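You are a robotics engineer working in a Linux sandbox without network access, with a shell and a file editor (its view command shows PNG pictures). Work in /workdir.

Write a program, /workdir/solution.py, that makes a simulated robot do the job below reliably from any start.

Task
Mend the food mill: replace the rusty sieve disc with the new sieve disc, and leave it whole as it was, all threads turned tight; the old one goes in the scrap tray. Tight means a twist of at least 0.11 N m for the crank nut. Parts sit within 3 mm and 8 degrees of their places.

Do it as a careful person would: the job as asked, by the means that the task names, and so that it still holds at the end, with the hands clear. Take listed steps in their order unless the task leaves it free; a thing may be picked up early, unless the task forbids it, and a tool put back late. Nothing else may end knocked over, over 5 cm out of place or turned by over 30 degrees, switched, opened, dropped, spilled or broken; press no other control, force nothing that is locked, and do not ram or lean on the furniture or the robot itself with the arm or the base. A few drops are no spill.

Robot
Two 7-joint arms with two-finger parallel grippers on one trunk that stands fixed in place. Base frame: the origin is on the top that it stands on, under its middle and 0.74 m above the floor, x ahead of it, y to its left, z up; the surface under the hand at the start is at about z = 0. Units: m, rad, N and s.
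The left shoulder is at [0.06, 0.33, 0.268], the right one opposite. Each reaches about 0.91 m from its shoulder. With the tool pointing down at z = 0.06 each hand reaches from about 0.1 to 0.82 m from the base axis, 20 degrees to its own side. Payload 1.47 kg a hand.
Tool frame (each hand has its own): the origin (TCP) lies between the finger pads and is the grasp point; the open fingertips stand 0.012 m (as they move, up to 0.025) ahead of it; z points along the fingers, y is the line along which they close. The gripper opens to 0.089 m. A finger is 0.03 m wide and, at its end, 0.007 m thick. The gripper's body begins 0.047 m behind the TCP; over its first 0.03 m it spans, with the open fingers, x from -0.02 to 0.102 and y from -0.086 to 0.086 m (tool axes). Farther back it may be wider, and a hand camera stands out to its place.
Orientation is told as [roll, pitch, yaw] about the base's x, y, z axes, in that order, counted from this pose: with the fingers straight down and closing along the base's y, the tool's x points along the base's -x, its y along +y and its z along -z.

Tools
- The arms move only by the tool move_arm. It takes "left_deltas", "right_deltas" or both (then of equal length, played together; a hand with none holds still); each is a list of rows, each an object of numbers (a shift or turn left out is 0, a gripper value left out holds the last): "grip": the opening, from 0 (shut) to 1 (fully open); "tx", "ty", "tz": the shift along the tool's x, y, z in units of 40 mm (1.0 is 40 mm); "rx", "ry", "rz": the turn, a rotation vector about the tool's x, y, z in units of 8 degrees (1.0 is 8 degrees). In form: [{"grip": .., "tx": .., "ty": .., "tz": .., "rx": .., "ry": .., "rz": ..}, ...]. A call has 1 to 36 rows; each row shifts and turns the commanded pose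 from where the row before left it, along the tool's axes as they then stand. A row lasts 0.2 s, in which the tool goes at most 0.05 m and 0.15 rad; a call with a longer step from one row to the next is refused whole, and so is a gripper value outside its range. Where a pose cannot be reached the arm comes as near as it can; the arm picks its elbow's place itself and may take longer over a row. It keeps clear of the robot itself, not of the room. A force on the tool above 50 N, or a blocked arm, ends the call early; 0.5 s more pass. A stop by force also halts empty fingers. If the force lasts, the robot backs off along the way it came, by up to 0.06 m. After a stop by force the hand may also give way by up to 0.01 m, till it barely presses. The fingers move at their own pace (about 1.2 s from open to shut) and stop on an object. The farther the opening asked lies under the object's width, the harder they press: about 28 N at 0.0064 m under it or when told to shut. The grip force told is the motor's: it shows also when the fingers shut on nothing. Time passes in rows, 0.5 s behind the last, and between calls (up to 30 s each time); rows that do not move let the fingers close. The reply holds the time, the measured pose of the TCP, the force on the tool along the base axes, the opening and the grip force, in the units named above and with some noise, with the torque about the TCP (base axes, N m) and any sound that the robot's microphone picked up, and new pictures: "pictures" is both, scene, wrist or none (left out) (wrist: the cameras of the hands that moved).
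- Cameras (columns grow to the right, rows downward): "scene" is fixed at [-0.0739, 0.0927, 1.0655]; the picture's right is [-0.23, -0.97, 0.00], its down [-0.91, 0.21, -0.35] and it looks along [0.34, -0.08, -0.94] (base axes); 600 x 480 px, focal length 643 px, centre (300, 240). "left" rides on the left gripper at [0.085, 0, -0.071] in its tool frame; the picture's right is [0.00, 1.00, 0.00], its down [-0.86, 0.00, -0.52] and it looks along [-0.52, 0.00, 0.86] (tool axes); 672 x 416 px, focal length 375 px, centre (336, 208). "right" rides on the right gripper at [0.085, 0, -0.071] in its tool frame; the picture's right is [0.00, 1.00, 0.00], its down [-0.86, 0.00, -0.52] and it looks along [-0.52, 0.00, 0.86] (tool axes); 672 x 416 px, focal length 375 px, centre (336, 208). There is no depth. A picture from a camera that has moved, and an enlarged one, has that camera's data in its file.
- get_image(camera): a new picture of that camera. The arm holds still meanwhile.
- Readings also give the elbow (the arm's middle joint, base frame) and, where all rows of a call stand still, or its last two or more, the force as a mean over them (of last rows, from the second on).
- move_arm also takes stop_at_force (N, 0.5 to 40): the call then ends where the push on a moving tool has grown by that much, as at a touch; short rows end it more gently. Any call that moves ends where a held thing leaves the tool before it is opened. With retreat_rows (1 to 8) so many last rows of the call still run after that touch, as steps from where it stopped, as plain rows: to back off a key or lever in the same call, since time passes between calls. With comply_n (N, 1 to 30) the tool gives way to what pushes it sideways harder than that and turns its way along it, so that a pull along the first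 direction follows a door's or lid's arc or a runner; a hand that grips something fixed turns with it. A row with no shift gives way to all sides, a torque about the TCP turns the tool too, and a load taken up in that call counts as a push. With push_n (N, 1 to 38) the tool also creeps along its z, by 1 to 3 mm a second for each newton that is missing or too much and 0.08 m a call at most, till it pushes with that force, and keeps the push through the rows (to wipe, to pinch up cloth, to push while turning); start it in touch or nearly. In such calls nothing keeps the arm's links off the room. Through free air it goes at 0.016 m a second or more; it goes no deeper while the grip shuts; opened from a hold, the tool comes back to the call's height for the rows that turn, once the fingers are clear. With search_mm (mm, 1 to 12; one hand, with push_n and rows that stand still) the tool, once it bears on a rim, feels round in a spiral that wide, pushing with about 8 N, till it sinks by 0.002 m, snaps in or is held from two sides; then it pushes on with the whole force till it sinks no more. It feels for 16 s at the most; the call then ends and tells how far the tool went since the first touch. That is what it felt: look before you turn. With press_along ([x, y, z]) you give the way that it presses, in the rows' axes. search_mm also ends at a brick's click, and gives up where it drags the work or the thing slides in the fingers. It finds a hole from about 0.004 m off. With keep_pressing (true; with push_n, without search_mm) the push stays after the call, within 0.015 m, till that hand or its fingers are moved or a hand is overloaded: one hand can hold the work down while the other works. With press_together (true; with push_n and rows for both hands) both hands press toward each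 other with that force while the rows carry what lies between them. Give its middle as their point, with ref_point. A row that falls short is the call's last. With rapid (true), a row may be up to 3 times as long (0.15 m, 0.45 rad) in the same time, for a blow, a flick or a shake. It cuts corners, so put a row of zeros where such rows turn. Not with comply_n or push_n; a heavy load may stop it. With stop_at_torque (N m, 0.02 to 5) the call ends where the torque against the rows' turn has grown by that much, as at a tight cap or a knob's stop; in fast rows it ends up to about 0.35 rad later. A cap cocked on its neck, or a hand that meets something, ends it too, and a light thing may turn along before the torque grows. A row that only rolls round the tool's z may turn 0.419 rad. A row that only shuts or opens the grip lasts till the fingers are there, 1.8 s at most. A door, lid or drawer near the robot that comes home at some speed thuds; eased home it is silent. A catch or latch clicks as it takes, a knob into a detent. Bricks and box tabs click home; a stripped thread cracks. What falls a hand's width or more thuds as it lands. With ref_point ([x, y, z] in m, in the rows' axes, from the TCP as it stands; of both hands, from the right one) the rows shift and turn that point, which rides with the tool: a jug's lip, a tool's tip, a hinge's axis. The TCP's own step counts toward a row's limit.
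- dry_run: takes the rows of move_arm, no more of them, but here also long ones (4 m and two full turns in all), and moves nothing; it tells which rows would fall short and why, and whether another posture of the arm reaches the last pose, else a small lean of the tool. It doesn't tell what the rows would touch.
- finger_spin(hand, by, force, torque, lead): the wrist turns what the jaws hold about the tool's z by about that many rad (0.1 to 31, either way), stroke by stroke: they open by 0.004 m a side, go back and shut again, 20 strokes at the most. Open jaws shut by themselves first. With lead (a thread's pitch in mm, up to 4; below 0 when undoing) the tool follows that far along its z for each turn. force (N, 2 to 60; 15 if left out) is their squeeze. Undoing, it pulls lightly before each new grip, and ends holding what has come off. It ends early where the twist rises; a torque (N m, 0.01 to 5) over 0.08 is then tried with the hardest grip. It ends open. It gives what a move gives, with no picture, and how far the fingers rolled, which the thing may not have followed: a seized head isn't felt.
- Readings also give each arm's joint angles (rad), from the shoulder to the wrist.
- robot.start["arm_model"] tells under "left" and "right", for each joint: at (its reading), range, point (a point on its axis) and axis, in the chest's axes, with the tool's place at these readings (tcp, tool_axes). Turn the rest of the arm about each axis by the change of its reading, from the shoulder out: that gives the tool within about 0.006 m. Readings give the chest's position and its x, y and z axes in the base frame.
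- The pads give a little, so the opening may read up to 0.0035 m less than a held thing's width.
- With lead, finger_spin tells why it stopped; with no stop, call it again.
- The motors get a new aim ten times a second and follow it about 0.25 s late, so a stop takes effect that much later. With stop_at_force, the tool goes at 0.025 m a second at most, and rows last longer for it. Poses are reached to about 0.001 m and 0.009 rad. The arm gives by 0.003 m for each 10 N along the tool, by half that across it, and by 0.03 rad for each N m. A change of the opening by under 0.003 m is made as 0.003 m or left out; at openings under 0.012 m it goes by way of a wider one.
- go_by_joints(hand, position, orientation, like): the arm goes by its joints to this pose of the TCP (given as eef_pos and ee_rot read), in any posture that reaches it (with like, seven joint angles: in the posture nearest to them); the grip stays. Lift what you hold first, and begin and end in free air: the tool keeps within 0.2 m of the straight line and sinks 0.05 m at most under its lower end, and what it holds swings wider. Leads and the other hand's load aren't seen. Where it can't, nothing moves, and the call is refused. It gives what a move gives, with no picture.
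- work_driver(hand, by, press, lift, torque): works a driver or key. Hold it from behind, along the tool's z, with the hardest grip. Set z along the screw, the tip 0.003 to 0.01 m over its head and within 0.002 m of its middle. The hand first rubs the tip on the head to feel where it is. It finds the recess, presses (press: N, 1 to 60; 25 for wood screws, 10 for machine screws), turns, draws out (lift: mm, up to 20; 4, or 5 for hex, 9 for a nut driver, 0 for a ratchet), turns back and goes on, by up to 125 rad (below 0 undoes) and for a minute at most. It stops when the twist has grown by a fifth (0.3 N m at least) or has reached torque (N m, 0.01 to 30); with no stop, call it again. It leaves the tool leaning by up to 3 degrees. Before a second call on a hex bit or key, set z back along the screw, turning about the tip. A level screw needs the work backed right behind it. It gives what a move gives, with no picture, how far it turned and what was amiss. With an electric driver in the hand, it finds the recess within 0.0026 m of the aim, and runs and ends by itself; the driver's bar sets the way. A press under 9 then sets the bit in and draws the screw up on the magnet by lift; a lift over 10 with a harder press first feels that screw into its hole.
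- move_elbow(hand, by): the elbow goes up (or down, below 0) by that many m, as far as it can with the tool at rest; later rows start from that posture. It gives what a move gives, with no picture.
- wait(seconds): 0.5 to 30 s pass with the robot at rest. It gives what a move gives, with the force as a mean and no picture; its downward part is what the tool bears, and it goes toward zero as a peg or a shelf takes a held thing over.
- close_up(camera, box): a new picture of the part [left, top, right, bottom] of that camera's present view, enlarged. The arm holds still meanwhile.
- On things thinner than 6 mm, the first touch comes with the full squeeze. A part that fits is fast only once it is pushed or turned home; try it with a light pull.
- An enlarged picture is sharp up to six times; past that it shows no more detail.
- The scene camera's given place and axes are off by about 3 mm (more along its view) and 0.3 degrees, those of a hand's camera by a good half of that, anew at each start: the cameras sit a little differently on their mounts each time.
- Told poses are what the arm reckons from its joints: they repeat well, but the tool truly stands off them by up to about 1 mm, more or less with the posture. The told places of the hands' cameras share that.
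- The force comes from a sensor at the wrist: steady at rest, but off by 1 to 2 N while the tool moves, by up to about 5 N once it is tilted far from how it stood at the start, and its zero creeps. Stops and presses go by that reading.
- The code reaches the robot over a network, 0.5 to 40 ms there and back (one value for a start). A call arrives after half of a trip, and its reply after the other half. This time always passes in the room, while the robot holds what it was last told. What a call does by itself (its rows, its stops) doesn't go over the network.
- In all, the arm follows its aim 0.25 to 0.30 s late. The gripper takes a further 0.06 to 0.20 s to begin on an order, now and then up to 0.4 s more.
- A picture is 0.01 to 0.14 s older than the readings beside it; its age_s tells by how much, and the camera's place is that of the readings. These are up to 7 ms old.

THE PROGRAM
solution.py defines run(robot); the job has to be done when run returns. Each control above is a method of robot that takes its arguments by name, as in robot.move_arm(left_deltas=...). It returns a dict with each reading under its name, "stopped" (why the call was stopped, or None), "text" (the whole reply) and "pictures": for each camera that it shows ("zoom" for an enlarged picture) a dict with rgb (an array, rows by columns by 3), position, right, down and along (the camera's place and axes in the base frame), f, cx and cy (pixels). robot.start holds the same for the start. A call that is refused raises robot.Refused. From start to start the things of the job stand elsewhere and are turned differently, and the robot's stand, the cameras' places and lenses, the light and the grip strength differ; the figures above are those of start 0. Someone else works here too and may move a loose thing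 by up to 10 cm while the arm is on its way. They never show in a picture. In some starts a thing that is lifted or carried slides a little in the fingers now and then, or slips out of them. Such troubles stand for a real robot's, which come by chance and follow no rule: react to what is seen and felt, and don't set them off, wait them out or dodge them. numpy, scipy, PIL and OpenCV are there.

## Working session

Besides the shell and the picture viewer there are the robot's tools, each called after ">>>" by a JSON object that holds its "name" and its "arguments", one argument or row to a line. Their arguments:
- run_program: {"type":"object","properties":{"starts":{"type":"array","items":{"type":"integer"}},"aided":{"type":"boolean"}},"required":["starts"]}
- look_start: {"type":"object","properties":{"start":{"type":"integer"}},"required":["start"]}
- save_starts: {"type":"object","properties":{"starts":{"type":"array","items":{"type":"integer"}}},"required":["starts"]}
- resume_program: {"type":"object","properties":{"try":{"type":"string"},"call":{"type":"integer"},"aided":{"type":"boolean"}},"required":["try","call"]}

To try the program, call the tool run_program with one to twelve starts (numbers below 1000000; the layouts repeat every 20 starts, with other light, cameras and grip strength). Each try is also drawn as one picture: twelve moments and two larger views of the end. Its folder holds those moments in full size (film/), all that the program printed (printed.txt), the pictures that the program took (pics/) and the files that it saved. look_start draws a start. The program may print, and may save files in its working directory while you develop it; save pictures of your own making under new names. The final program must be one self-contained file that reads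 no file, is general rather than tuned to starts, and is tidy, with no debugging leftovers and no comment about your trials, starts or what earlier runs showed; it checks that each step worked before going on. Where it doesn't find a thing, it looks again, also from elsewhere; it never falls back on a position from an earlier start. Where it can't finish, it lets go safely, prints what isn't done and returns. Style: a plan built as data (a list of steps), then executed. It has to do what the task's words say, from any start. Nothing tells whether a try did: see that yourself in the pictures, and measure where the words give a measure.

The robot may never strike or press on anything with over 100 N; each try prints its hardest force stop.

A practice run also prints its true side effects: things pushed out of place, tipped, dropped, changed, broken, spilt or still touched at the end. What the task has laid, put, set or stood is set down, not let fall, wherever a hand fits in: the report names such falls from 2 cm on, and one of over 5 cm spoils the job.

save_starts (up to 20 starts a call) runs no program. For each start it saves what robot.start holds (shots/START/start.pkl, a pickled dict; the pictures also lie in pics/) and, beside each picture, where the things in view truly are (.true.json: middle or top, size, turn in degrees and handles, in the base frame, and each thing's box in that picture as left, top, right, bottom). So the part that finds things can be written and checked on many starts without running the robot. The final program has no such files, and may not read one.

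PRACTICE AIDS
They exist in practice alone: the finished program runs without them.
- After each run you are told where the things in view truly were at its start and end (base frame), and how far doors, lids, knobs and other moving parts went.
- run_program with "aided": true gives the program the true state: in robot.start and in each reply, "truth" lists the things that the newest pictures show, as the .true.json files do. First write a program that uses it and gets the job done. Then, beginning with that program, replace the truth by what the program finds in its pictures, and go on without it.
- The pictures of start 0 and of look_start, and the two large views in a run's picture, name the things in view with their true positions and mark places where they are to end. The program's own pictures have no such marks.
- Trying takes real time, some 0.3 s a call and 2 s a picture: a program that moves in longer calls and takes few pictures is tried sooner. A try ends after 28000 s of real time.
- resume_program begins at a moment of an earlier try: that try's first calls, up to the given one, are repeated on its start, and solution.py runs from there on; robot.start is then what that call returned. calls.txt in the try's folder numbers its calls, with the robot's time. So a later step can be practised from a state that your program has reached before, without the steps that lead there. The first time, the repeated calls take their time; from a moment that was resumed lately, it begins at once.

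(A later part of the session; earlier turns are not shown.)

```bash
cd /workdir && cat src/j_job.py src/k_plan.py; cat xdrop.py devhooks.py dev.py build.py t7.py
```

```text
# ---------------------------------------------------------------- the job

AIMS = [(0, 0), (1, 0), (-1, 0), (0, 1), (0, -1), (2, 0), (-2, 0)]      # in units of a part's play
TIGHT = 0.165           # the twist that the nut is turned to


class Job(Handling):
    """The actions that the plan is made of. After trouble and recover, each can be begun again."""

    def scrap(self, part):
        if self.is_scrapped(part):
            return
        hand = self.fetch(part)
        for z in (0.13, 0.06):
            for _ in range(5):
                pose = self.placing(hand, self.lying[TRAY].p + TRAY_FLOOR * UP)
                hand.travel(Pose(pose.p + z * UP - 0.025 * heading(pose.yaw), pose.R))      # so that three of its sides are in view
                view = self.look(hand)
                hold_seen = self.see_hold(hand, view)
                if self.track(hand, view, TRAY) < 0.012:
                    break
            else:
                raise Trouble('the tray does not stay in its place')
        self.set_down(hand, self.lying[TRAY].p + TRAY_FLOOR * UP, hold_seen)
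        if not self.is_scrapped(part):
            raise Trouble(f'the {part.name} does not lie in the tray')

    # -------- putting a part on the post

    def seat_of(self, hand, part):
        """Where the held part has to come to lie."""
        if part is CRANK:
            paddle = self.pose_of(PADDLE)
            return Pose.at(at_height(paddle.p, part.seat_z), paddle.yaw + self.seats[CRANK].yaw - self.seats[PADDLE].yaw)
        if part is PADDLE:
            return self.mill @ self.seats[part] @ Pose.at((0, 0, 0), 0.035)     # tightening drags it back by that
        roll = np.pi + hand.side * 2.6 if part is NUT else hand.easy_roll
        return Pose.at(at_height(self.mill.p, part.seat_z), hand.yaw_for(self.mill.p, roll) + hand.hold.yaw)

    def bring(self, part):
        """Fetches the part, once all that goes under it is in, and holds it over the post; gives the hand and the seat."""
        for lower in STACK[:STACK.index(part)]:
            self.fit(lower)
        hand = self.fetch(part)
        for _ in range(5):
            if not part.is_held_true(hand.hold):
                break
            seat = self.seat_of(hand, part)
            hand.travel(Pose(at_height(seat.p, CLEAR_Z + 0.002), seat.R) @ hand.hold.inverse())
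            view = self.look(hand)
            if not self.see_hold(hand, view):
                break
            if self.track_mill(hand, view) < 0.008 and part.is_held_true(hand.hold):
                if part is CRANK:
                    self.see_in_place(hand, view, PADDLE)
                return hand, self.seat_of(hand, part)
        raise Trouble(f'the {part.name} cannot be brought true over the post')

    def is_seated(self, part):
        return part in self.fitted and self.fitted[part].p[2] < part.seat_z + 0.005

    def fit(self, part):
        """Slides the part onto the post, trying next to the aim where it meets an edge."""
        if self.is_seated(part):
            return
        hand, seat = self.bring(part)
        if not any(self.enter(hand, part, Pose(seat.p + hand.pose.R @ [x, y, 0] * part.play, seat.R)) for x, y in AIMS):
            raise Trouble(f'the {part.name} does not go onto the post')
        hand.let_go()
        self.lose(part, seat)       # until it has been seen there
        hand.rise()
        view = self.look(hand)
        if self.track_mill(hand, view) > 0.015:
            raise Trouble('the mill has moved')
        self.put(part, Pose(at_height(self.mill.p, part.seat_z), seat.R))
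        self.see_in_place(hand, view, part, loose=True)
        if not self.is_seated(part):
            raise Trouble(f'the {part.name} stands too high')
        if part is not CRANK:
            self.fitted[part] = Pose.at(part.seat_z * UP, self.fitted[part].yaw)

    def over_entry(self, hand, part, seat):
        """Brings the part to just above where it slides on; gives the hand's pose for the seated part."""
        home = seat @ hand.hold.inverse()
        start = home.raised(part.entry_z - part.seat_z + 0.004)
        if hand.pose.p[2] > start.p[2] + 0.004:
            hand.settle(Pose(at_height(start.p, hand.pose.p[2]), start.R), 0.0015)
            if hand.feel(start, 4, slowly=0.003):
                raise Trouble(f'the {part.name} met something over the post')
        else:
            hand.go(Pose(at_height(hand.pose.p, start.p[2]), hand.pose.R))
        hand.settle(start, 0.4 * part.play)
        return home

    def enter(self, hand, part, seat):
        """One try at sliding the part down to that seat; tells whether it got there."""
        home = self.over_entry(hand, part, seat)
        depth = part.entry_z - part.seat_z
        note('enter', hand.pose.p, home.p)  #D
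        if hand.feel(home.raised(depth - 0.007), 4, slowly=0.02, crawl=0.0015) and hand.pose.p[2] > home.p[2] + depth - 0.004:
            note('stalled', hand.pose.p[2] - home.p[2] - depth, hand.reading('force'))  #D
            return False
        lowest = max(home.p[2], PALM_Z + 0.002)
        hand.slide(Pose(at_height(home.p, lowest - 0.003 * (lowest == home.p[2])), home.R), 5, slowly=0.008)
        note('down', hand.pose.p[2] - lowest, hand.reading('force'))  #D
        if hand.pose.p[2] > lowest + 0.004:
            raise Trouble(f'the {part.name} sticks on the post')
        return True

    # -------- the nut

    def start_nut(self):
        """Sets the nut on the post and turns it under a light push; a light pull shows whether its thread has taken."""
        hand, seat = self.bring(NUT)
        if not hand.feel(self.over_entry(hand, NUT, seat), 3, slowly=0.02, crawl=0.0015):
            raise Trouble('the nut did not meet the post')
        nut = hand.pose @ hand.hold
        note('nut on post', nut.p, hand.reading('force'))  #D
        angles = np.arange(0.135, hand.room_to_turn(-1), 0.135)
        hand.part = None
        self.lose(NUT, nut)         # until it is known to be fast
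        hand.play(hand.rows_through([Pose.at(nut.p, nut.yaw - angle) @ hand.hold.inverse() for angle in angles]), push_n=4)
        nut = hand.pose @ hand.hold
        note('first stroke', nut.p, hand.reading('force'), hand.wrist)  #D
        fast = hand.tug()
        del self.lost[NUT]
        if not fast:
            hand.part = NUT
            raise Trouble('the thread does not take')
        self.fitted[NUT], self.free_turn = Pose(nut.p[2] * UP), self.free_turn - angles[-1]
        if hand.pose.tilt > 0.03 or apart(hand.pose.p, nut.p) > 0.0015:
            hand.play([grip_row(hand.opening + 0.012)])
            hand.settle(Pose.at(nut.p - NUT.true_holds[0].pose.p[2] * UP, hand.pose.yaw), 0.0008)
            hand.shut_on(NUT, hand.gripped_width)

    def tighten(self):
        if self.working.opening > self.working.gripped_width + 0.005:
            self.start_nut()
        hand = self.working
        for _ in range(16):
            self.regrip_nut(hand, -1)
            fast = min(hand.room_to_turn(-1), max(0.0, self.free_turn - 2.3))
            slow = max(0.0, hand.room_to_turn(-1) - fast - 0.1)
            rows = roll_rows(-fast, 0.41, PITCH) + roll_rows(-slow, 0.13, PITCH)
            bears = hand.play(rows + [STILL], stop_at_torque=0.07 if slow else 0.12)
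            self.nut_turned(-fast - slow)
            note('do', fast, slow, bears, hand.pose.p, hand.twist, hand.opening, hand.wrist)  #D
            if bears and self.snug(hand):
                hand.let_go()
                return
        raise Trouble('the nut does not get tight')

    def snug(self, hand):
        """Turns on in small steps and reads the twist at rest; tells whether the nut is tight."""
        if hand.room_to_turn(-1) < 1.0:
            self.regrip_nut(hand, -1)
        twists = []
        while len(twists) < 26:
            hand.play(([] if twists else [HOLD_DOWN]) + roll_rows(-0.044, 0.1) + [STILL] * 2)
            twists.append(hand.twist)
            note('snug', hand.twist, hand.opening, hand.reading('force'), hand.pose.p, np.degrees(hand.pose.yaw))  #D
            if twists[-1] >= TIGHT or min(twists[-8:]) >= 0.125 and len(twists) >= 8:
                return True
            if len(twists) >= 7 and max(twists[-7:]) < 0.04:
                break
        return False

    # -------- at the end, and after trouble

    def inspect(self):
        """Looks from two sides whether every part sits in its place."""
        hand, views = self.working, []
        for turn in (0.0, 1.5 if hand.easy_roll < np.pi else -1.5):
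            hand.travel(hand.over(self.mill.p, 0.18, hand.easy_roll + turn), opening=0.06)
            views.append(self.look(hand))
            if self.track_mill(hand, views[-1]) > 0.015:
                raise Trouble('the mill has moved')
        for part in reversed(STACK):
            seat = self.mill @ self.seats[part]
            pose = find_near(views, part, Pose(seat.p, self.pose_of(part).R), self.in_the_way(hand, but=part), loose=True)
            compare(part.name, pose)  #D
            if pose is None or np.linalg.norm(pose.p - seat.p) > 0.003 or pose.tilt > 0.14:
                raise Trouble(f'the {part.name} does not sit in its place')
            self.fitted[part] = self.mill.inverse() @ pose

    def clear_hands(self):
        for hand in (self.left, self.right):
            hand.rest()

    def empty_hands(self):
        for hand in (self.left, self.right):
            if not hand.part and hand.opening < 0.036:
                hand.let_go()
            hand.rise(by_feel=True)
            if hand.part:
                self.park(hand)

    def recover(self):
        """Empties the hands, finds what is lost, and stands every loose part upright on the open table."""
        self.empty_hands()
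        for thing in list(self.lost):
            self.seek(thing)
        for part in [thing for thing in self.lying if thing is not TRAY]:
            self.lay_aside(part)


# ---------------------------------------------------------------- the plan

@dataclass
class Step:
    aim: str
    action: object
    arguments: tuple = ()
    tries: int = 8


PLAN = [
    Step('find the mill, the tray and the new disc', Job.survey, tries=2),
    Step('note how the mill is built', Job.study_mill),
    Step('undo the crank nut and lay it aside', Job.lay_aside, (NUT,)),
    Step('lift the crank off and lay it aside', Job.lay_aside, (CRANK,)),
    Step('lift the paddle out and lay it aside', Job.lay_aside, (PADDLE,)),
    Step('put the rusty disc in the scrap tray', Job.scrap, (OLD_DISC,)),
    Step('put the new disc in', Job.fit, (NEW_DISC,)),
    Step('put the paddle back', Job.fit, (PADDLE,)),
    Step('put the crank back', Job.fit, (CRANK,)),
    Step('start the crank nut on its thread', Job.start_nut),
    Step('turn the crank nut tight', Job.tighten),
    Step('check that the mill is whole', Job.inspect, tries=2),
    Step('take the hands clear', Job.clear_hands),
]
LAST_RESORT = [
    Step('set down what is held', Job.empty_hands, tries=3),
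    Step('take the hands clear', Job.clear_hands, tries=1),
]


def carry_out(job, step):
    """Tries the step, recovering after each trouble; tells whether it is done."""
    for attempt in range(step.tries):
        try:
            if attempt and step in PLAN:
                job.recover()
            note('=====', step.aim); snapshot(job, step, attempt)  #D
            step.action(job, *step.arguments)
            return True
        except Exception as trouble:
            print(f'{step.aim}: {trouble}')
            trace(trouble)  #D
            if isinstance(trouble, Slipped):
                job.lose(trouble.part, trouble.pose)
    return False


def run(robot):
    job = Job(robot)
    for number, step in enumerate(PLAN):
        if skip(job, number): continue  #D
        if not carry_out(job, step):
            for resort in LAST_RESORT:
                carry_out(job, resort)
            print('Not done: ' + '; '.join(rest.aim for rest in PLAN[number:]))
            return
    print('The mill is mended.')

# forced drops, for testing the recovery
_DROP_P, _DROP_ONLY, _DROP_SEED, _DROP_SHARE = 0.5, None, 0, None
_go = Hand.go
_dropped = dict(seen=set(), rng=None)
def _go_drop(self, target, step=0.035, opening=None):
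    if self.part and apart(self.pose.p, target.p) > 0.06 and _D.get('step') and self.part in (_D['step'].arguments or (NUT,)):
        key = _D['step'].aim
        if _dropped['rng'] is None: _dropped['rng'] = np.random.default_rng(_DROP_SEED + int(abs(self.link.robot.start['left_eef_pos'][0] * 1e4 + self.link.robot.start['right_eef_pos'][1] * 1e7)))
        if key not in _dropped['seen']:
            _dropped['seen'].add(key); rng = _dropped['rng']
            chance, share = rng.random(), float(np.clip(rng.uniform(-0.2, 1.1), 0, 1))
            share = share if _DROP_SHARE is None else _DROP_SHARE
            if chance < _DROP_P and (_DROP_ONLY is None or any(w in key for w in _DROP_ONLY)):
                rows = self.rows_through(self.path(self.pose, target, step)); k = int(share * len(rows))
                print('FORCED DROP', self.part.name, round(share, 2))
                part = self.part; self.part = None
                self.play(rows[:k] + [dict(row, **grip_row(self.opening + 0.008)) for row in (rows[k:] + [STILL] * 4)[:4]])
                self.part = part
                self.play([grip_row(0.0)])
    return _go(self, target, step, opening)
Hand.go = _go_drop


# ======== development hooks
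import pickle as _pk, traceback as _tb, time as _time
np.set_printoptions(suppress=True, precision=4, linewidth=200)
_D = dict(n=0, t=0.0, truth={}, views=[], job=None, maps=[], pics=0)
_NAMES = {'new sieve disc': 'sieve disc', 'paddle': 'mill paddle', 'crank': 'mill crank'}
def _fmt(x):
    if isinstance(x, (float, np.floating)): return round(float(x), 4)
    if isinstance(x, np.ndarray): return x.round(4 if np.abs(x).max() < 1 else 1)
    return x
import builtins as _bi
def note(*a):
    with open('log.txt', 'a') as f: _bi.print(f"  [{_D['n']} {_D['t']:.0f}s]", *map(_fmt, a), file=f)
def print(*a): _bi.print(f"[{_D['n']}]", *a); note('PRINT', *a)
def log_call(link, control, arguments, reply):
    _D['n'] += 1; _D['t'] = reply.get('t', _D['t'])
    if reply.get('stopped') and 'asked' not in reply['stopped']: note('STOP', control, reply['stopped'])
    for k in reply:
        if 'sound' in k or 'hear' in k: print('SOUND', reply[k])
    if control == 'dry_run' and 'fall short' in reply['text']: note('dry', reply['text'][:230].replace(chr(10), ' '))
    if control == 'get_image': _D['truth'] = {t['name']: t for t in reply.get('truth') or []}
def log_view(job, hand, view):
    _D['job'] = job
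    P = lambda p: None if p is None else (p.p.copy(), p.R.copy())
    _D['views'].append(dict(n=_D['n'], hand=hand.name, pose=P(hand.pose), opening=hand.opening, mount=P(hand.mount), tint=hand.table_tint, part=hand.part and hand.part.name,
                            hold=P(hand.hold), mill=P(job.mill), fitted={k.name: P(v) for k, v in job.fitted.items()}, lying={k.name: P(v) for k, v in job.lying.items()}, truth=_D['truth'], joints=hand.reading('joint angles')))
    _pk.dump(_D['views'], open('views.pkl', 'wb'))
def log_map(job, spot, cost):
    note('spot', spot, cost)
    im = np.dstack([job.table.known * 200] * 3).astype(np.uint8)
    for c, r in job.footprints(): im[job.table.distance(c) < r] = (200, 100, 0)
    im[job.table.distance(spot) < 0.02] = (0, 0, 255)
    cv2.imwrite(f"map{_D['n']}.png", cv2.resize(im.transpose(1, 0, 2)[::-1, ::-1], None, fx=4, fy=4, interpolation=cv2.INTER_NEAREST))
def compare(name, pose):
    t = _D['truth'].get(_NAMES.get(name, name))
    if not t or 'centre' not in t or pose is None: return
    off = {'crank': (0.0317, 0, 0.0168), 'paddle': (0.009, 0, 0.034), 'food mill bowl': (-0.0513, 0.0085, 0.059), 'crank nut': (0, 0, 0.0085)}.get(name, (0, 0, 0.01))
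    a = np.radians(t['yaw'])
    c = Pose.at(pose.p, a + (0 if name in ('crank', 'paddle', 'food mill bowl') else 0)).apply(off) if name != 'crank' else pose.apply(off)
    note('   truth', name, 'err mm', ((c - t['centre']) * 1e3).round(1), 'yaw', round(np.degrees(pose.yaw), 1), t['yaw'], 'tilt', round(np.degrees(pose.tilt), 1), t['tilt'], 'at', t['centre'])
_run = run
def run(robot):
    try: _run(robot)
    except Exception: _tb.print_exc(); print(_tb.format_exc())
    note('end')
import io as _io, base64 as _b64, zlib as _zl
_THINGS = {t.name: t for t in (TRAY, OLD_DISC, NEW_DISC, PADDLE, CRANK, NUT)}
_RESUME = None
def trace(e):
    if not isinstance(e, Trouble): print(_tb.format_exc())
def snapshot(job, step, attempt=0):
    _D['step'] = step
    class P(_pk.Pickler):
        def persistent_id(self, o):
            if isinstance(o, Thing): return ('T', o.name)
            if isinstance(o, Link): return ('L',)
            if isinstance(o, Hand): return ('H', o.name)
            if isinstance(o, Pose): return ('P', o.p.tolist(), o.R.tolist())
            if isinstance(o, Table): return ('M', np.packbits(o.known).tobytes())
    f = _io.BytesIO(); P(f).dump((PLAN.index(step) if step in PLAN else -1, _D['n'], job.__dict__, job.left.__dict__, job.right.__dict__))
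    open(f"state_{_D['n']}.txt", 'w').write(_b64.b64encode(_zl.compress(f.getvalue())).decode())
def skip(job, number):
    global _RESUME
    if _RESUME is None: return False
    if isinstance(_RESUME, str):
        class U(_pk.Unpickler):
            def persistent_load(self, i):
                if i[0] == 'T': return _THINGS[i[1]]
                if i[0] == 'L': return job.left.link
                if i[0] == 'H': return hands[i[1]]
                if i[0] == 'P': return Pose(np.array(i[1]), np.array(i[2]))
                t = Table(); t.known = np.unpackbits(np.frombuffer(i[1], np.uint8))[:t.known.size].reshape(t.known.shape).astype(bool); return t
        hands = dict(left=job.left, right=job.right)
        _RESUME, _D['n'], j, l, r = U(_io.BytesIO(_zl.decompress(_b64.b64decode(_RESUME)))).load()
        job.__dict__.update(j); job.left.__dict__.update(l); job.right.__dict__.update(r)
    if number < _RESUME: return True
    _RESUME = None
    return False
import numpy as np, cv2, json, glob, os, pickle, time
from PIL import Image
np.set_printoptions(suppress=True,precision=4,linewidth=200)
def src(*names): return ''.join(open(f).read() for f in sorted(glob.glob('/workdir/src/*.py')) if not names or os.path.basename(f)[0] in names)
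VERBOSE=[True]
def note(*a):
    if VERBOSE[0]: print('     .',*[round(x,3) if isinstance(x,float) else x for x in a])
CAM=np.array([[0,1,0],[-0.8547,0,-0.5191],[-0.5191,0,0.8547]]).T
FLIP=np.diag([-1.,1,-1])
def loadpic(path):
    d=json.load(open(path[:-4]+'.json')); d['rgb']=np.array(Image.open(path).convert('RGB')); return d
def toolof(G,d):
    R=np.array([d['right'],d['down'],d['along']]).T@CAM.T
    return G['Pose'](np.array(d['position'])-R@np.array([0.0854,0,-0.0705]),R@FLIP)
def view(G,path,opening=0.05,mount=None,tint=(-.35,0),hand=None):
    d=loadpic(path); v=G['View'](d,hand or toolof(G,d),opening,mount or G['Pose']()); v.table_tint=np.array(tint); v.rgb=d['rgb']; return v
def draw(v,items,scale=1,fingers=False,crop=None):
    im=cv2.resize(v.rgb,None,fx=scale,fy=scale,interpolation=cv2.INTER_CUBIC)
    if fingers:
        e=cv2.resize(v.free,None,fx=scale,fy=scale,interpolation=cv2.INTER_NEAREST); e=cv2.morphologyEx(e,cv2.MORPH_GRADIENT,np.ones((2,2),np.uint8))>0; im[e]=(0,128,255)
    for k,it in enumerate(items):
        sh,pose=it[:2]
        if pose is None: continue
        p,t=v.edges(sh,pose,it[2] if len(it)>2 else ())
        if len(p)==0: continue
        for q in (v.project(pose.apply(p))+0.5)*scale-0.5: cv2.circle(im,(int(round(q[0]*16)),int(round(q[1]*16))),16,[(0,255,0),(255,0,255),(255,255,0),(0,255,255)][k%4],-1,cv2.LINE_AA,4)
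    if crop is not None:
        c=((v.project(np.array(crop[0]))+0.5)*scale).astype(int); w,h=crop[1]
        x=np.clip(c[0]-w//2,0,max(0,im.shape[1]-w)); y=np.clip(c[1]-h//2,0,max(0,im.shape[0]-h)); im=im[y:y+h,x:x+w]
    return im
def sheet(ims,cols,out='/workdir/a.png',scale=1):
    w=max(i.shape[1] for i in ims);h=max(i.shape[0] for i in ims)
    W=np.zeros((h*((len(ims)+cols-1)//cols),w*cols,3),np.uint8)
    for k,i in enumerate(ims): W[(k//cols)*h:(k//cols)*h+i.shape[0],(k%cols)*w:(k%cols)*w+i.shape[1]]=i
    if scale!=1: W=cv2.resize(W,None,fx=scale,fy=scale,interpolation=cv2.INTER_AREA)
    Image.fromarray(W).save(out)
def runviews(G,run):
    """Views of a dev run, keyed by call number; each has .e (the logged state)."""
    L=pickle.load(open(glob.glob(f'/workdir/runs/{run}*/views.pkl')[0],'rb')); F=[f for f in sorted(glob.glob(f'/workdir/runs/{run}*/pics/*.png')) if '/000_' not in f]
    P=lambda p: None if p is None else G['Pose'](*p)
    T={t.name:t for t in map(G.get,('TRAY','OLD_DISC','NEW_DISC','PADDLE','CRANK','NUT'))}
    cams=[toolof(G,json.load(open(f[:-4]+'.json'))) for f in F]; E={}; k=0
    for e in L:
        while k<len(F) and (np.linalg.norm(cams[k].p-e['pose'][0])>0.004 or cams[k].angle_to(P(e['pose']))>0.03): k+=1
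        if k<len(F): E[e['n']]=(e,F[k]); k+=1
    def V(n,mount=None):
        e,f=E[n]; v=view(G,f,e['opening'],mount or P(e['mount']),e['tint'],P(e['pose'])); v.e=e; v.mill=P(e['mill']); v.hold=P(e['hold']); v.part=T.get(e['part'])
        v.fitted={T[k]:P(p) for k,p in e['fitted'].items()}; v.lying={T[k]:P(p) for k,p in e['lying'].items()}; v.truth=e['truth']; return v
    V.ns=list(E); V.E=E
    return V
import glob, sys, re
s=''.join(open(f).read() for f in sorted(glob.glob('/workdir/src/*.py')))
if 'final' in sys.argv: s=''.join(l for l in s.splitlines(True) if not l.rstrip().endswith('#D'))
else:
    s+=open('/workdir/devhooks.py').read()
    for f in sys.argv[1:]:
        s+= "\n_RESUME = %r\n" % open(f).read() if f.endswith('.txt') else open(f).read()
compile(s,'solution.py','exec'); open('/workdir/solution.py','w').write(s); print(len(s.splitlines()),'lines')
from dev import *
import sys
G={'note':note}; exec(src('a','b','c','d','e'),G); globals().update({k:v for k,v in G.items() if k[0]!='_'})
def others(v,part): return [(k.shape,v.mill@p) for k,p in v.fitted.items() if k is not part]+[(RIM,v.mill)]
TN={NEW_DISC:'sieve disc',PADDLE:'mill paddle',CRANK:'mill crank',NUT:'crank nut',OLD_DISC:'rusty sieve disc'}
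CASES=[('030_start4',(194,196,198),NEW_DISC),('030_start4',(200,202,204),CRANK),('030_start4',(200,202,204),PADDLE),('030_start4',(223,225,227),NUT)]
if __name__=='__main__':
  ims=[]
  for run,ns,part in CASES:
    V=runviews(G,run); vs=[V(n) for n in ns if n in V.E]; t0=time.time()
    t=next(v.truth[TN[part]] for v in vs if TN[part] in v.truth)
    pose=find_fallen(vs,part,vs[0].hand_pose.p,0.22,vs[0].mill,others(vs[0],part))
    print(part.name,len(vs),t['centre'],t['tilt'],'->',pose and (pose.apply(part.shape.middle),np.degrees(pose.tilt)),round(time.time()-t0,1),'s')
    ims.append(draw(vs[1],[(part.shape,pose)],2,crop=(t['centre'],(390,330))))
  sheet(ims,4)
```

```bash
cd /workdir && ls runs/034_start12 runs/034_start12/pics | head -80; for s in 12 18; do echo "=========== $s"; cut -c1-260 runs/034_start$s/log.txt | sed -n '8,200p' | grep -v "tug\|undo" | head -90; done
```

```text
runs/034_start12:
calls.txt
film
film.png
log.txt
map100.png
map192.png
map198.png
map211.png
map71.png
map94.png
pics
printed.txt
solution.py
state_0.txt
state_10.txt
state_18.txt
state_239.txt
state_240.txt
views.pkl

runs/034_start12/pics:
000_left.json
000_left.png
000_right.json
000_right.png
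000_scene.json
000_scene.png
004_left.json
004_left.png
006_left.json
006_left.png
010_right.json
010_right.png
013_right.json
013_right.png
016_right.json
016_right.png
018_right.json
018_right.png
021_right.json
021_right.png
023_right.json
023_right.png
028_right.json
028_right.png
032_right.json
032_right.png
100_right.json
100_right.png
102_right.json
102_right.png
105_right.json
105_right.png
107_right.json
107_right.png
110_right.json
110_right.png
112_right.json
112_right.png
126_right.json
126_right.png
134_right.json
134_right.png
141_right.json
141_right.png
147_right.json
147_right.png
149_right.json
149_right.png
151_right.json
151_right.png
154_right.json
154_right.png
156_right.json
156_right.png
158_right.json
158_right.png
162_left.json
162_left.png
=========== 12
  [10 19s] standing new sieve disc [(0.35, array([0.635, 0.231, 0.   ]), 0.9666666666666667), (0.23, array([0.609, 0.049, 0.   ]), 0.875), (0.13, array([ 0.369, -0.142,  0.   ]), 0.825), (0.17, array([0.325, 0.243, 0.   ]), 0.0), (0.19, array([0.325, 0.294, 0.
  [10 19s] standing new sieve disc [(0.17, array([ 0.386, -0.053,  0.   ]), 0.5), (0.08, array([-0.043,  0.38 ,  0.   ]), 1.0), (0.19, array([0.276, 0.297, 0.   ]), 0.0), (0.18, array([0.326, 0.297, 0.   ]), 0.0), (0.17, array([0.327, 0.246, 0.   ]), 0.0)]
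  [10 19s] standing new sieve disc [(0.14, array([ 0.359, -0.007,  0.   ]), 0.7), (0.14, array([0.364, 0.034, 0.   ]), 0.85), (0.16, array([0.447, 0.044, 0.   ]), 0.9), (0.15, array([0.381, 0.05 , 0.   ]), 0.85)]
  [10 19s] standing new sieve disc [(0.86, array([ 0.115, -0.159,  0.   ]), 1.0), (0.28, array([0.612, 0.136, 0.   ]), 0.8888888888888888), (0.08, array([-0.032, -0.398,  0.   ]), 1.0), (0.21, array([ 0.364, -0.014,  0.   ]), 0.5), (0.18, array([ 0.386, -0.056
  [10 19s] ===== note how the mill is built
  [12 25s] rim 0.787 [ 0.3984 -0.0456  0.0015]
  [12 25s] handle 0.9008 -89.4828
  [12 25s]    truth food mill bowl err mm [-0.1 -1.3  0. ] yaw -89.5 -90.0 tilt 0.0 0 at [0.407, 0.007, 0.059]
  [14 29s] rim 0.7854 [ 0.3994 -0.0435  0.0013]
  [14 29s]    truth food mill bowl err mm [0.9 0.8 0. ] yaw -89.5 -90.0 tilt 0.0 0 at [0.407, 0.007, 0.059]
  [16 34s] rim 0.8754 [ 0.4012 -0.0443  0.0012]
  [16 34s] handle 0.8441 -88.9115
  [16 34s]    truth food mill bowl err mm [ 2.7 -0.   0. ] yaw -88.9 -90.0 tilt 0.0 0 at [0.407, 0.007, 0.059]
  [18 38s] rim 0.9312 [ 0.4002 -0.0464  0.0011]
  [18 38s] handle 0.8277 -89.2102
  [18 38s]    truth food mill bowl err mm [ 1.7 -2.1  0. ] yaw -89.2 -90.0 tilt 0.0 0 at [0.407, 0.007, 0.059]
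  [18 38s] mount right [-0.1  0.7  1.8] [0.0421 0.1577 0.    ] [0.78, 0.79, 0.88, 0.92]
  [18 38s] handle 0.8513 -89.2674
  [18 38s] crank 0.6314 [ 0.3998 -0.0454  0.094 ] -89.3164
  [18 38s] paddle [0.67, 0.26, 0.23, 0.29]
  [19 38s] chosen right 0.0 42 0 [ 0.3998 -0.0449  0.1362] [ 0.  0. -0.] 5.3977
  [22 44s] rim 0.9562 [ 0.3997 -0.0448  0.    ]
  [22 44s] handle 0.7458 -89.2329
  [22 44s]    truth food mill bowl err mm [ 1.2 -0.5  0. ] yaw -89.2 -90.0 tilt 0.0 0 at [0.407, 0.007, 0.059]
  [25 49s] near crank nut 0.6702 [399.5 -44.8 108.7] -89.2329 [0. 0. 0.] 1
  [25 49s]    truth crank nut err mm [ 0.5 -0.8  0.2] yaw -89.2 -90.0 tilt 0.0 0 at [0.399, -0.044, 0.117]
  [27 56s] loosened [ 0.3995 -0.0445  0.1362] [-0.7, 0.3, 0.8] -0.01
  [71 153s] spot [ 0.34 -0.26  0.  ] 0.2713
  [72 153s] chosen right 0.003 35 0 [ 0.34   -0.26    0.0275] [-0.  0.  0.] 0.75
  [72 153s] PRINT FORCED DROP crank nut 0.0
  [81 167s] anchors 20063
  [81 167s] anchors 1766
  [81 167s] fallen crank nut [(0.65, array([ 0.4  , -0.045,  0.117]), 1), (0.58, array([ 0.403, -0.119,  0.088]), 13), (0.58, array([ 0.404, -0.119,  0.088]), 14), (0.56, array([ 0.404, -0.118,  0.09 ]), 8), (0.52, array([ 0.404, -0.117,  0.112]), 173), (0.52,
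  [87 180s] rim 0.8352 [ 0.4005 -0.0453  0.    ]
  [87 180s] handle 0.9275 -89.1176
  [87 180s]    truth food mill bowl err mm [ 0.1 -0.9  0. ] yaw -89.1 -89.0 tilt 0.0 0 at [0.408, 0.007, 0.059]
  [87 180s] anchors 34650
  [87 180s] anchors 1544
  [87 180s] fallen crank nut [(0.59, array([ 0.401, -0.119,  0.09 ]), 19), (0.57, array([ 0.403, -0.117,  0.089]), 8), (0.55, array([ 0.4  , -0.045,  0.117]), 0), (0.54, array([ 0.4  , -0.045,  0.117]), 2), (0.54, array([ 0.549, -0.059,  0.018]), 106), (0.53, 
  [87 180s]    truth crank nut err mm [  1.2 -73.8 -26.6] yaw -37.7 91.0 tilt 18.6 0 at [0.4, -0.045, 0.125]
  [88 180s] chosen right 0.556 64 0 [ 0.4071 -0.1123  0.116 ] [-17.3  -6.8   0. ] 1.668
  [94 197s] spot [ 0.46 -0.26  0.  ] 0.2712
  [95 197s] chosen right 0.0179 35 0 [ 0.4604 -0.2598  0.0279] [-0.0468  0.2457  0.    ] 2.7004
  [99 205s] held crank nut 0.2213 [  3.    0.2 -28. ] [0.0368 0.089  0.    ] -0.0 | 0.3867 [ 11.    0.1 -33.9] [-4.7 -9.9 -0. ] 0.0027
  [99 205s] held crank nut 0.3867 [ 11.    0.1 -33.9] [-4.7 -9.9 -0. ] 0.0027 | 0.4839 [ 12.6   0.1 -25.1] [-22.5 -46.9  -0. ] 0.0264
  [99 205s]    truth crank nut err mm [-74.9 -24.7  -1.3] yaw -118.9 9.0 tilt 52.1 7 at [0.525, -0.242, 0.103]
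  [99 205s] ground 96 72
  [100 209s] spot [ 0.4  -0.34  0.  ] 0.2947
  [101 209s] chosen right 0.0723 420 0 [ 0.3908 -0.3478  0.0288] [-0. 52.  0.] 2.3756
  [106 218s] held crank nut 0.4792 [ 13.1   0.2 -25.1] [-22.6 -46.9   0. ] 0.0037 | 0.4691 [ 12.4   0.3 -24.4] [-22.6 -47.    0. ] 0.0068
  [106 218s] held crank nut 0.4792 [ 13.1   0.2 -25.1] [-22.6 -46.9   0. ] 0.0037 | 0.4691 [ 12.4   0.3 -24.4] [-22.6 -47.    0. ] 0.0068
  [106 218s]    truth crank nut err mm [-21.4  -3.4 -24.3] yaw -113.0 -116.0 tilt 0.5 138 at [0.421, -0.337, 0.126]
  [106 218s] ground 12 12
  [107 218s] chosen right 0.0908 420 0 [ 0.391  -0.3475  0.0288] [-0.  52.1  0. ] 2.3765
  [109 224s] contact True 0.0033 0.2863
  [112 227s] standing crank nut [(0.11, array([ 0.412, -0.333,  0.   ]), 0.25), (0.62, array([ 0.423, -0.326,  0.   ]), 0.0), (0.3, array([ 0.481, -0.314,  0.   ]), 0.3333333333333333)]
  [121 245s] anchors 1136
  [121 245s] anchors 332
  [121 245s] fallen crank nut [(0.62, array([ 0.413, -0.131,  0.104]), 133), (0.61, array([ 0.417, -0.136,  0.111]), 133), (0.59, array([ 0.484, -0.307,  0.009]), 31), (0.58, array([ 0.487, -0.31 ,  0.007]), 30), (0.58, array([ 0.483, -0.307,  0.007]), 29), (0
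  [127 258s] rim 0.9423 [ 0.3947 -0.0538  0.    ]
  [127 258s]    truth food mill bowl err mm [ 0.9 -0.8 -0. ] yaw -89.1 -92.0 tilt 0.0 0 at [0.404, -0.002, 0.059]
  [127 258s] anchors 34893
  [127 258s] anchors 2982
  [127 258s] fallen crank nut [(0.8, array([ 0.392, -0.05 ,  0.044]), 13), (0.75, array([ 0.393, -0.053,  0.042]), 2), (0.69, array([ 0.394, -0.052,  0.044]), 6), (0.69, array([ 0.394, -0.053,  0.047]), 7), (0.64, array([ 0.393, -0.053,  0.055]), 13), (0.62, a
  [127 258s]    truth crank nut err mm [-58.  267.9  34.3] yaw 109.9 -109.0 tilt 13.1 90 at [0.45, -0.318, 0.018]
  [127 258s] none right 0 0 0
  [130 273s] rim 0.7809 [ 0.3947 -0.0541  0.0006]
  [130 273s] handle 0.8949 -91.7191
  [130 273s]    truth food mill bowl err mm [ 0.9 -1.1 -0. ] yaw -91.7 -92.0 tilt 0.0 0 at [0.404, -0.002, 0.059]
  [132 277s] rim 0.9197 [ 0.3963 -0.0541  0.0003]
  [132 277s] handle 0.7901 -91.4795
  [132 277s]    truth food mill bowl err mm [ 2.6 -1.2 -0. ] yaw -91.5 -92.0 tilt 0.0 0 at [0.404, -0.002, 0.059]
  [134 281s] rim 0.949 [ 0.3964 -0.0526 -0.0001]
  [134 281s] handle 0.8434 -91.407
  [134 281s]    truth food mill bowl err mm [ 2.6  0.3 -0. ] yaw -91.4 -92.0 tilt 0.0 0 at [0.404, -0.002, 0.059]
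  [136 285s] rim 0.8697 [ 0.3945 -0.0526  0.0003]
  [136 285s]    truth food mill bowl err mm [ 0.8  0.4 -0. ] yaw -91.4 -92.0 tilt 0.0 0 at [0.404, -0.002, 0.059]
  [136 285s] mount left [1.2 0.3 0.6] [-0.048  -0.0736  0.    ] [0.79, 0.92, 0.94, 0.86]
  [136 285s] handle 0.8433 -91.5087
  [136 285s] none left 0 0 0
  [138 293s] chosen right 2.0281 17 0 [ 0.3926 -0.0524  0.074 ] [ 0.9  1.  -0. ] 1.7708
  [147 318s] rim 0.9646 [ 0.3948 -0.0532  0.    ]
  [147 318s] handle 0.8512 -91.3213
  [147 318s]    truth food mill bowl err mm [ 1.1 -0.2 -0. ] yaw -91.3 -92.0 tilt 0.0 0 at [0.404, -0.002, 0.059]
  [147 318s] anchors 33945
  [147 318s] anchors 1259
  [147 318s] fallen crank nut [(0.67, array([ 0.392, -0.05 ,  0.043]), 12), (0.63, array([ 0.398, -0.053,  0.073]), 172), (0.56, array([ 0.392, -0.084,  0.067]), 95), (0.55, array([ 0.391, -0.088,  0.057]), 96), (0.55, array([ 0.391, -0.089,  0.049]), 96), (0.
  [147 318s]    truth crank nut err mm [-58.3 267.6  33.8] yaw 110.5 -109.0 tilt 11.6 90 at [0.45, -0.318, 0.018]
  [147 318s] none right 0 0 0
  [148 326s] none left 0 0 0
=========== 18
  [10 20s] standing new sieve disc [(0.13, array([0.618, 0.047, 0.   ]), 1.0), (0.32, array([0.627, 0.291, 0.   ]), 0.975), (0.27, array([ 0.6  , -0.069,  0.   ]), 0.75), (0.16, array([0.325, 0.35 , 0.   ]), 0.0), (0.18, array([0.326, 0.4  , 0.   ]), 0.0)]
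  [10 20s] standing new sieve disc [(0.17, array([0.626, 0.326, 0.   ]), 0.84), (0.07, array([-0.031,  0.399,  0.   ]), 1.0), (0.3, array([ 0.601, -0.042,  0.   ]), 1.0), (0.17, array([0.328, 0.404, 0.   ]), 0.0), (0.18, array([0.277, 0.355, 0.   ]), 0.0)]
  [10 20s] standing new sieve disc [(0.79, array([ 0.156, -0.182,  0.   ]), 1.0), (0.15, array([ 0.603, -0.016,  0.   ]), 1.0), (0.12, array([0.59 , 0.041, 0.   ]), 0.95), (0.19, array([0.417, 0.057, 0.   ]), 0.6), (0.22, array([0.346, 0.049, 0.   ]), 0.5)]
  [10 20s] standing new sieve disc [(0.82, array([ 0.157, -0.182,  0.   ]), 1.0), (0.12, array([ 0.699, -0.032,  0.   ]), 0.95), (0.21, array([0.433, 0.098, 0.   ]), 0.85), (0.21, array([0.354, 0.029, 0.   ]), 0.375), (0.14, array([0.595, 0.122, 0.   ]), 0.942
  [10 20s] ===== note how the mill is built
  [12 27s] rim 0.8424 [0.3726 0.0258 0.0016]
  [12 27s] handle 0.8943 -103.4088
  [12 27s]    truth food mill bowl err mm [-3.7 -2.5  0. ] yaw -103.4 -104.0 tilt 0.0 0 at [0.397, 0.076, 0.059]
  [14 31s] rim 0.8255 [0.3737 0.0301 0.0016]
  [14 31s]    truth food mill bowl err mm [-2.6  1.9  0. ] yaw -103.4 -104.0 tilt 0.0 0 at [0.397, 0.076, 0.059]
  [16 35s] rim 0.8379 [0.3778 0.029  0.0013]
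  [16 35s] handle 0.8874 -102.9909
  [16 35s]    truth food mill bowl err mm [1.4 0.8 0. ] yaw -103.0 -104.0 tilt 0.0 0 at [0.397, 0.076, 0.059]
  [18 39s] rim 0.9471 [0.377  0.0254 0.0012]
  [18 39s] handle 0.6874 -102.9562
  [18 39s]    truth food mill bowl err mm [ 0.6 -2.9  0. ] yaw -103.0 -104.0 tilt 0.0 0 at [0.397, 0.076, 0.059]
  [18 39s] mount right [1.1 1.4 2.6] [-0.0281  0.0689 -0.    ] [0.84, 0.82, 0.84, 0.94]
  [18 39s] handle 0.8576 -103.2092
  [18 39s] crank 0.5816 [0.3752 0.0275 0.094 ] -103.7085
  [18 39s] paddle [0.69, 0.25, 0.21, 0.28]
  [19 39s] chosen right 0.0012 42 0 [0.3753 0.0275 0.1362] [0. 0. 0.] 5.3422
  [22 46s] rim 0.9443 [0.3752 0.0279 0.    ]
  [22 46s]    truth food mill bowl err mm [-1.2 -0.4  0. ] yaw -103.2 -104.0 tilt 0.0 0 at [0.397, 0.076, 0.059]
  [25 51s] near crank nut 0.5851 [375.6  28.4 108.7] -103.2092 [0. 0. 0.] 1
  [25 51s]    truth crank nut err mm [-1.4  0.4  0.2] yaw -103.2 -104.0 tilt 0.0 0 at [0.377, 0.028, 0.117]
  [27 58s] loosened [0.3762 0.0278 0.1368] [2.2, 1.8, 1.7] -0.01
  [73 158s] spot [ 0.42 -0.19  0.  ] 0.2711
  [74 158s] chosen right 0.0323 35 0 [ 0.42   -0.19    0.0275] [0. 0. 0.] 1.65
  [74 158s] PRINT FORCED DROP crank nut 0.1
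  [83 172s] rim 0.9479 [0.3744 0.0269 0.    ]
  [83 172s] handle 0.7187 -103.3056
  [83 172s]    truth food mill bowl err mm [-1.9 -0.4  0. ] yaw -103.3 -104.0 tilt 0.0 0 at [0.397, 0.075, 0.059]
  [83 172s] anchors 25544
  [83 172s] anchors 1766
  [83 172s] fallen crank nut [(0.7, array([ 0.363, -0.   ,  0.053]), 104), (0.66, array([ 0.367, -0.007,  0.073]), 104), (0.64, array([ 0.361, -0.004,  0.049]), 104), (0.62, array([0.362, 0.002, 0.046]), 103), (0.61, array([ 0.356, -0.043,  0.086]), 18), (0.57
  [83 172s]    truth crank nut err mm [-44.2  -1.4  12.1] yaw 29.4 -45.0 tilt 103.7 90 at [0.407, 0.001, 0.049]
  [83 172s] none right 0 0 0
  [86 187s] rim 0.8952 [ 0.3783  0.0297 -0.0003]
  [86 187s] handle 0.8991 -103.6911
  [86 187s]    truth food mill bowl err mm [2.  2.4 0. ] yaw -103.7 -104.0 tilt 0.0 0 at [0.397, 0.075, 0.059]
  [88 191s] rim 0.9571 [ 0.3756  0.0305 -0.0008]
  [88 191s] handle 0.7378 -103.6319
  [88 191s]    truth food mill bowl err mm [-0.7  3.2  0. ] yaw -103.6 -104.0 tilt 0.0 0 at [0.397, 0.075, 0.059]
  [90 195s] rim 0.9262 [ 0.3746  0.0279 -0.0009]
  [90 195s] handle 0.9314 -103.7697
  [90 195s]    truth food mill bowl err mm [-1.7  0.7  0. ] yaw -103.8 -104.0 tilt 0.0 0 at [0.397, 0.075, 0.059]
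  [92 199s] rim 0.9005 [ 0.3775  0.0272 -0.0007]
  [92 199s]    truth food mill bowl err mm [ 1.1 -0.1  0. ] yaw -103.8 -104.0 tilt 0.0 0 at [0.397, 0.075, 0.059]
  [92 199s] mount left [-1.  -0.2 -1.5] [ 0.2163  0.0257 -0.    ] [0.88, 0.96, 0.91, 0.85]
  [92 199s] handle 0.8477 -103.6459
  [92 199s] none left 0 0 0
  [93 207s] none right 0 0 0
  [93 207s] none left 0 0 0
  [94 207s] chosen right 0.0499 2 0 [0.3766 0.0288 0.122 ] [0. 0. 0.] 2.6656
  [96 215s] rim 0.8787 [0.3748 0.0274 0.    ]
  [96 215s]    truth food mill bowl err mm [-1.6  0.1  0. ] yaw -103.6 -104.0 tilt 0.0 0 at [0.397, 0.075, 0.059]
  [96 215s] near crank 0.7987 [375.1  28.7  98.1] -100.7689 [-0.2 15.3  0. ] 1
  [96 215s]    truth crank err mm [-1.4  1.3  0.9] yaw -100.8 -101.0 tilt 15.3 16 at [0.37, -0.007, 0.105]
  [100 221s] near crank 0.8197 [374.5  28.7  96.7] -100.9229 [ 0.2 15.1 -0. ] 1
  [100 221s]    truth crank err mm [-2.1  1.3 -0.3] yaw -100.9 -101.0 tilt 15.1 16 at [0.37, -0.007, 0.105]
  [102 227s] spot [ 0.34 -0.28  0.  ] 0.3202
  [103 227s] chosen right 0.0011 35 0 [ 0.355  -0.2531  0.029 ] [-0.1441  0.2892  0.    ] 2.3283
  [107 234s] held crank 0.7613 [  0.3  -0.8 -28.6] [0.021  0.4452 0.    ] 0.4028 | 0.7429 [  0.4  -0.8 -28.9] [ 0.073  0.712 -0.   ] 0.7123
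  [107 234s]    truth crank err mm [-1.4  0.6  0.3] yaw -118.7 -119.0 tilt 0.5 1 at [0.34, -0.281, 0.107]
  [107 234s] ground 65 65
  [108 234s] chosen right 0.0011 35 0 [ 0.3591 -0.2562  0.0286] [-0.0196 -0.4452  0.    ] 2.4652
  [110 241s] contact True -0.0002 0.0581
  [113 244s] standing crank [(0.83, array([ 0.358, -0.257, -0.   ]), 1.0)]
  [113 244s]    truth crank err mm [-1.2  0.4 -0.2] yaw -127.3 -128.0 tilt 0.0 0 at [0.34, -0.283, 0.017]
  [120 258s] rim 0.947 [0.3747 0.0267 0.    ]
  [120 258s]    truth food mill bowl err mm [-1.7 -0.5  0. ] yaw -103.6 -104.0 tilt 0.0 0 at [0.397, 0.075, 0.059]
  [120 258s] anchors 26020
  [120 258s] anchors 715
  [120 258s] fallen crank nut [(0.8, array([0.373, 0.027, 0.041]), 4), (0.78, array([0.377, 0.028, 0.041]), 8), (0.73, array([0.376, 0.028, 0.044]), 5), (0.67, array([0.373, 0.028, 0.054]), 8), (0.61, array([0.375, 0.027, 0.052]), 3), (0.54, array([ 0.396, -0.
  [120 258s]    truth crank nut err mm [-33.9  26.1   0.9] yaw -63.9 -45.0 tilt 3.5 90 at [0.407, 0.001, 0.049]
  [121 258s] chosen right 0.0012 42 0 [0.3744 0.0281 0.0689] [ 3.5  0.3 -0. ] 4.9572
  [123 264s] rim 0.9545 [0.3749 0.0272 0.    ]
  [123 264s] handle -0.0005 -107.1545
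  [123 264s]    truth food mill bowl err mm [-1.4 -0.1  0. ] yaw -103.6 -104.0 tilt 0.0 0 at [0.397, 0.075, 0.059]
  [127 275s] chosen right 0.0003 42 0 [0.3746 0.0286 0.0689] [ 3.5  0.3 -0. ] 4.9575
  [130 277s] rim 0.9518 [0.375  0.0273 0.    ]
  [130 277s] handle -0.0034 -108.9444
  [130 277s]    truth food mill bowl err mm [-1.3 -0.   0. ] yaw -103.6 -104.0 tilt 0.0 0 at [0.397, 0.075, 0.059]
  [133 287s] chosen right 0.0003 42 0 [0.3747 0.0287 0.0689] [ 3.5  0.3 -0. ] 4.9575
  [136 289s] rim 0.9483 [0.3751 0.0273 0.    ]
  [136 289s] handle 0.0071 -109.3396
  [136 289s]    truth food mill bowl err mm [-1.3  0.   0. ] yaw -103.6 -104.0 tilt 0.0 0 at [0.397, 0.075, 0.059]
  [139 299s] chosen right 0.0003 42 0 [0.3748 0.0287 0.0689] [ 3.5  0.3 -0. ] 4.9574
  [142 302s] rim 0.9518 [0.375  0.0274 0.    ]
  [142 302s] handle -0.0226 -108.4751
```

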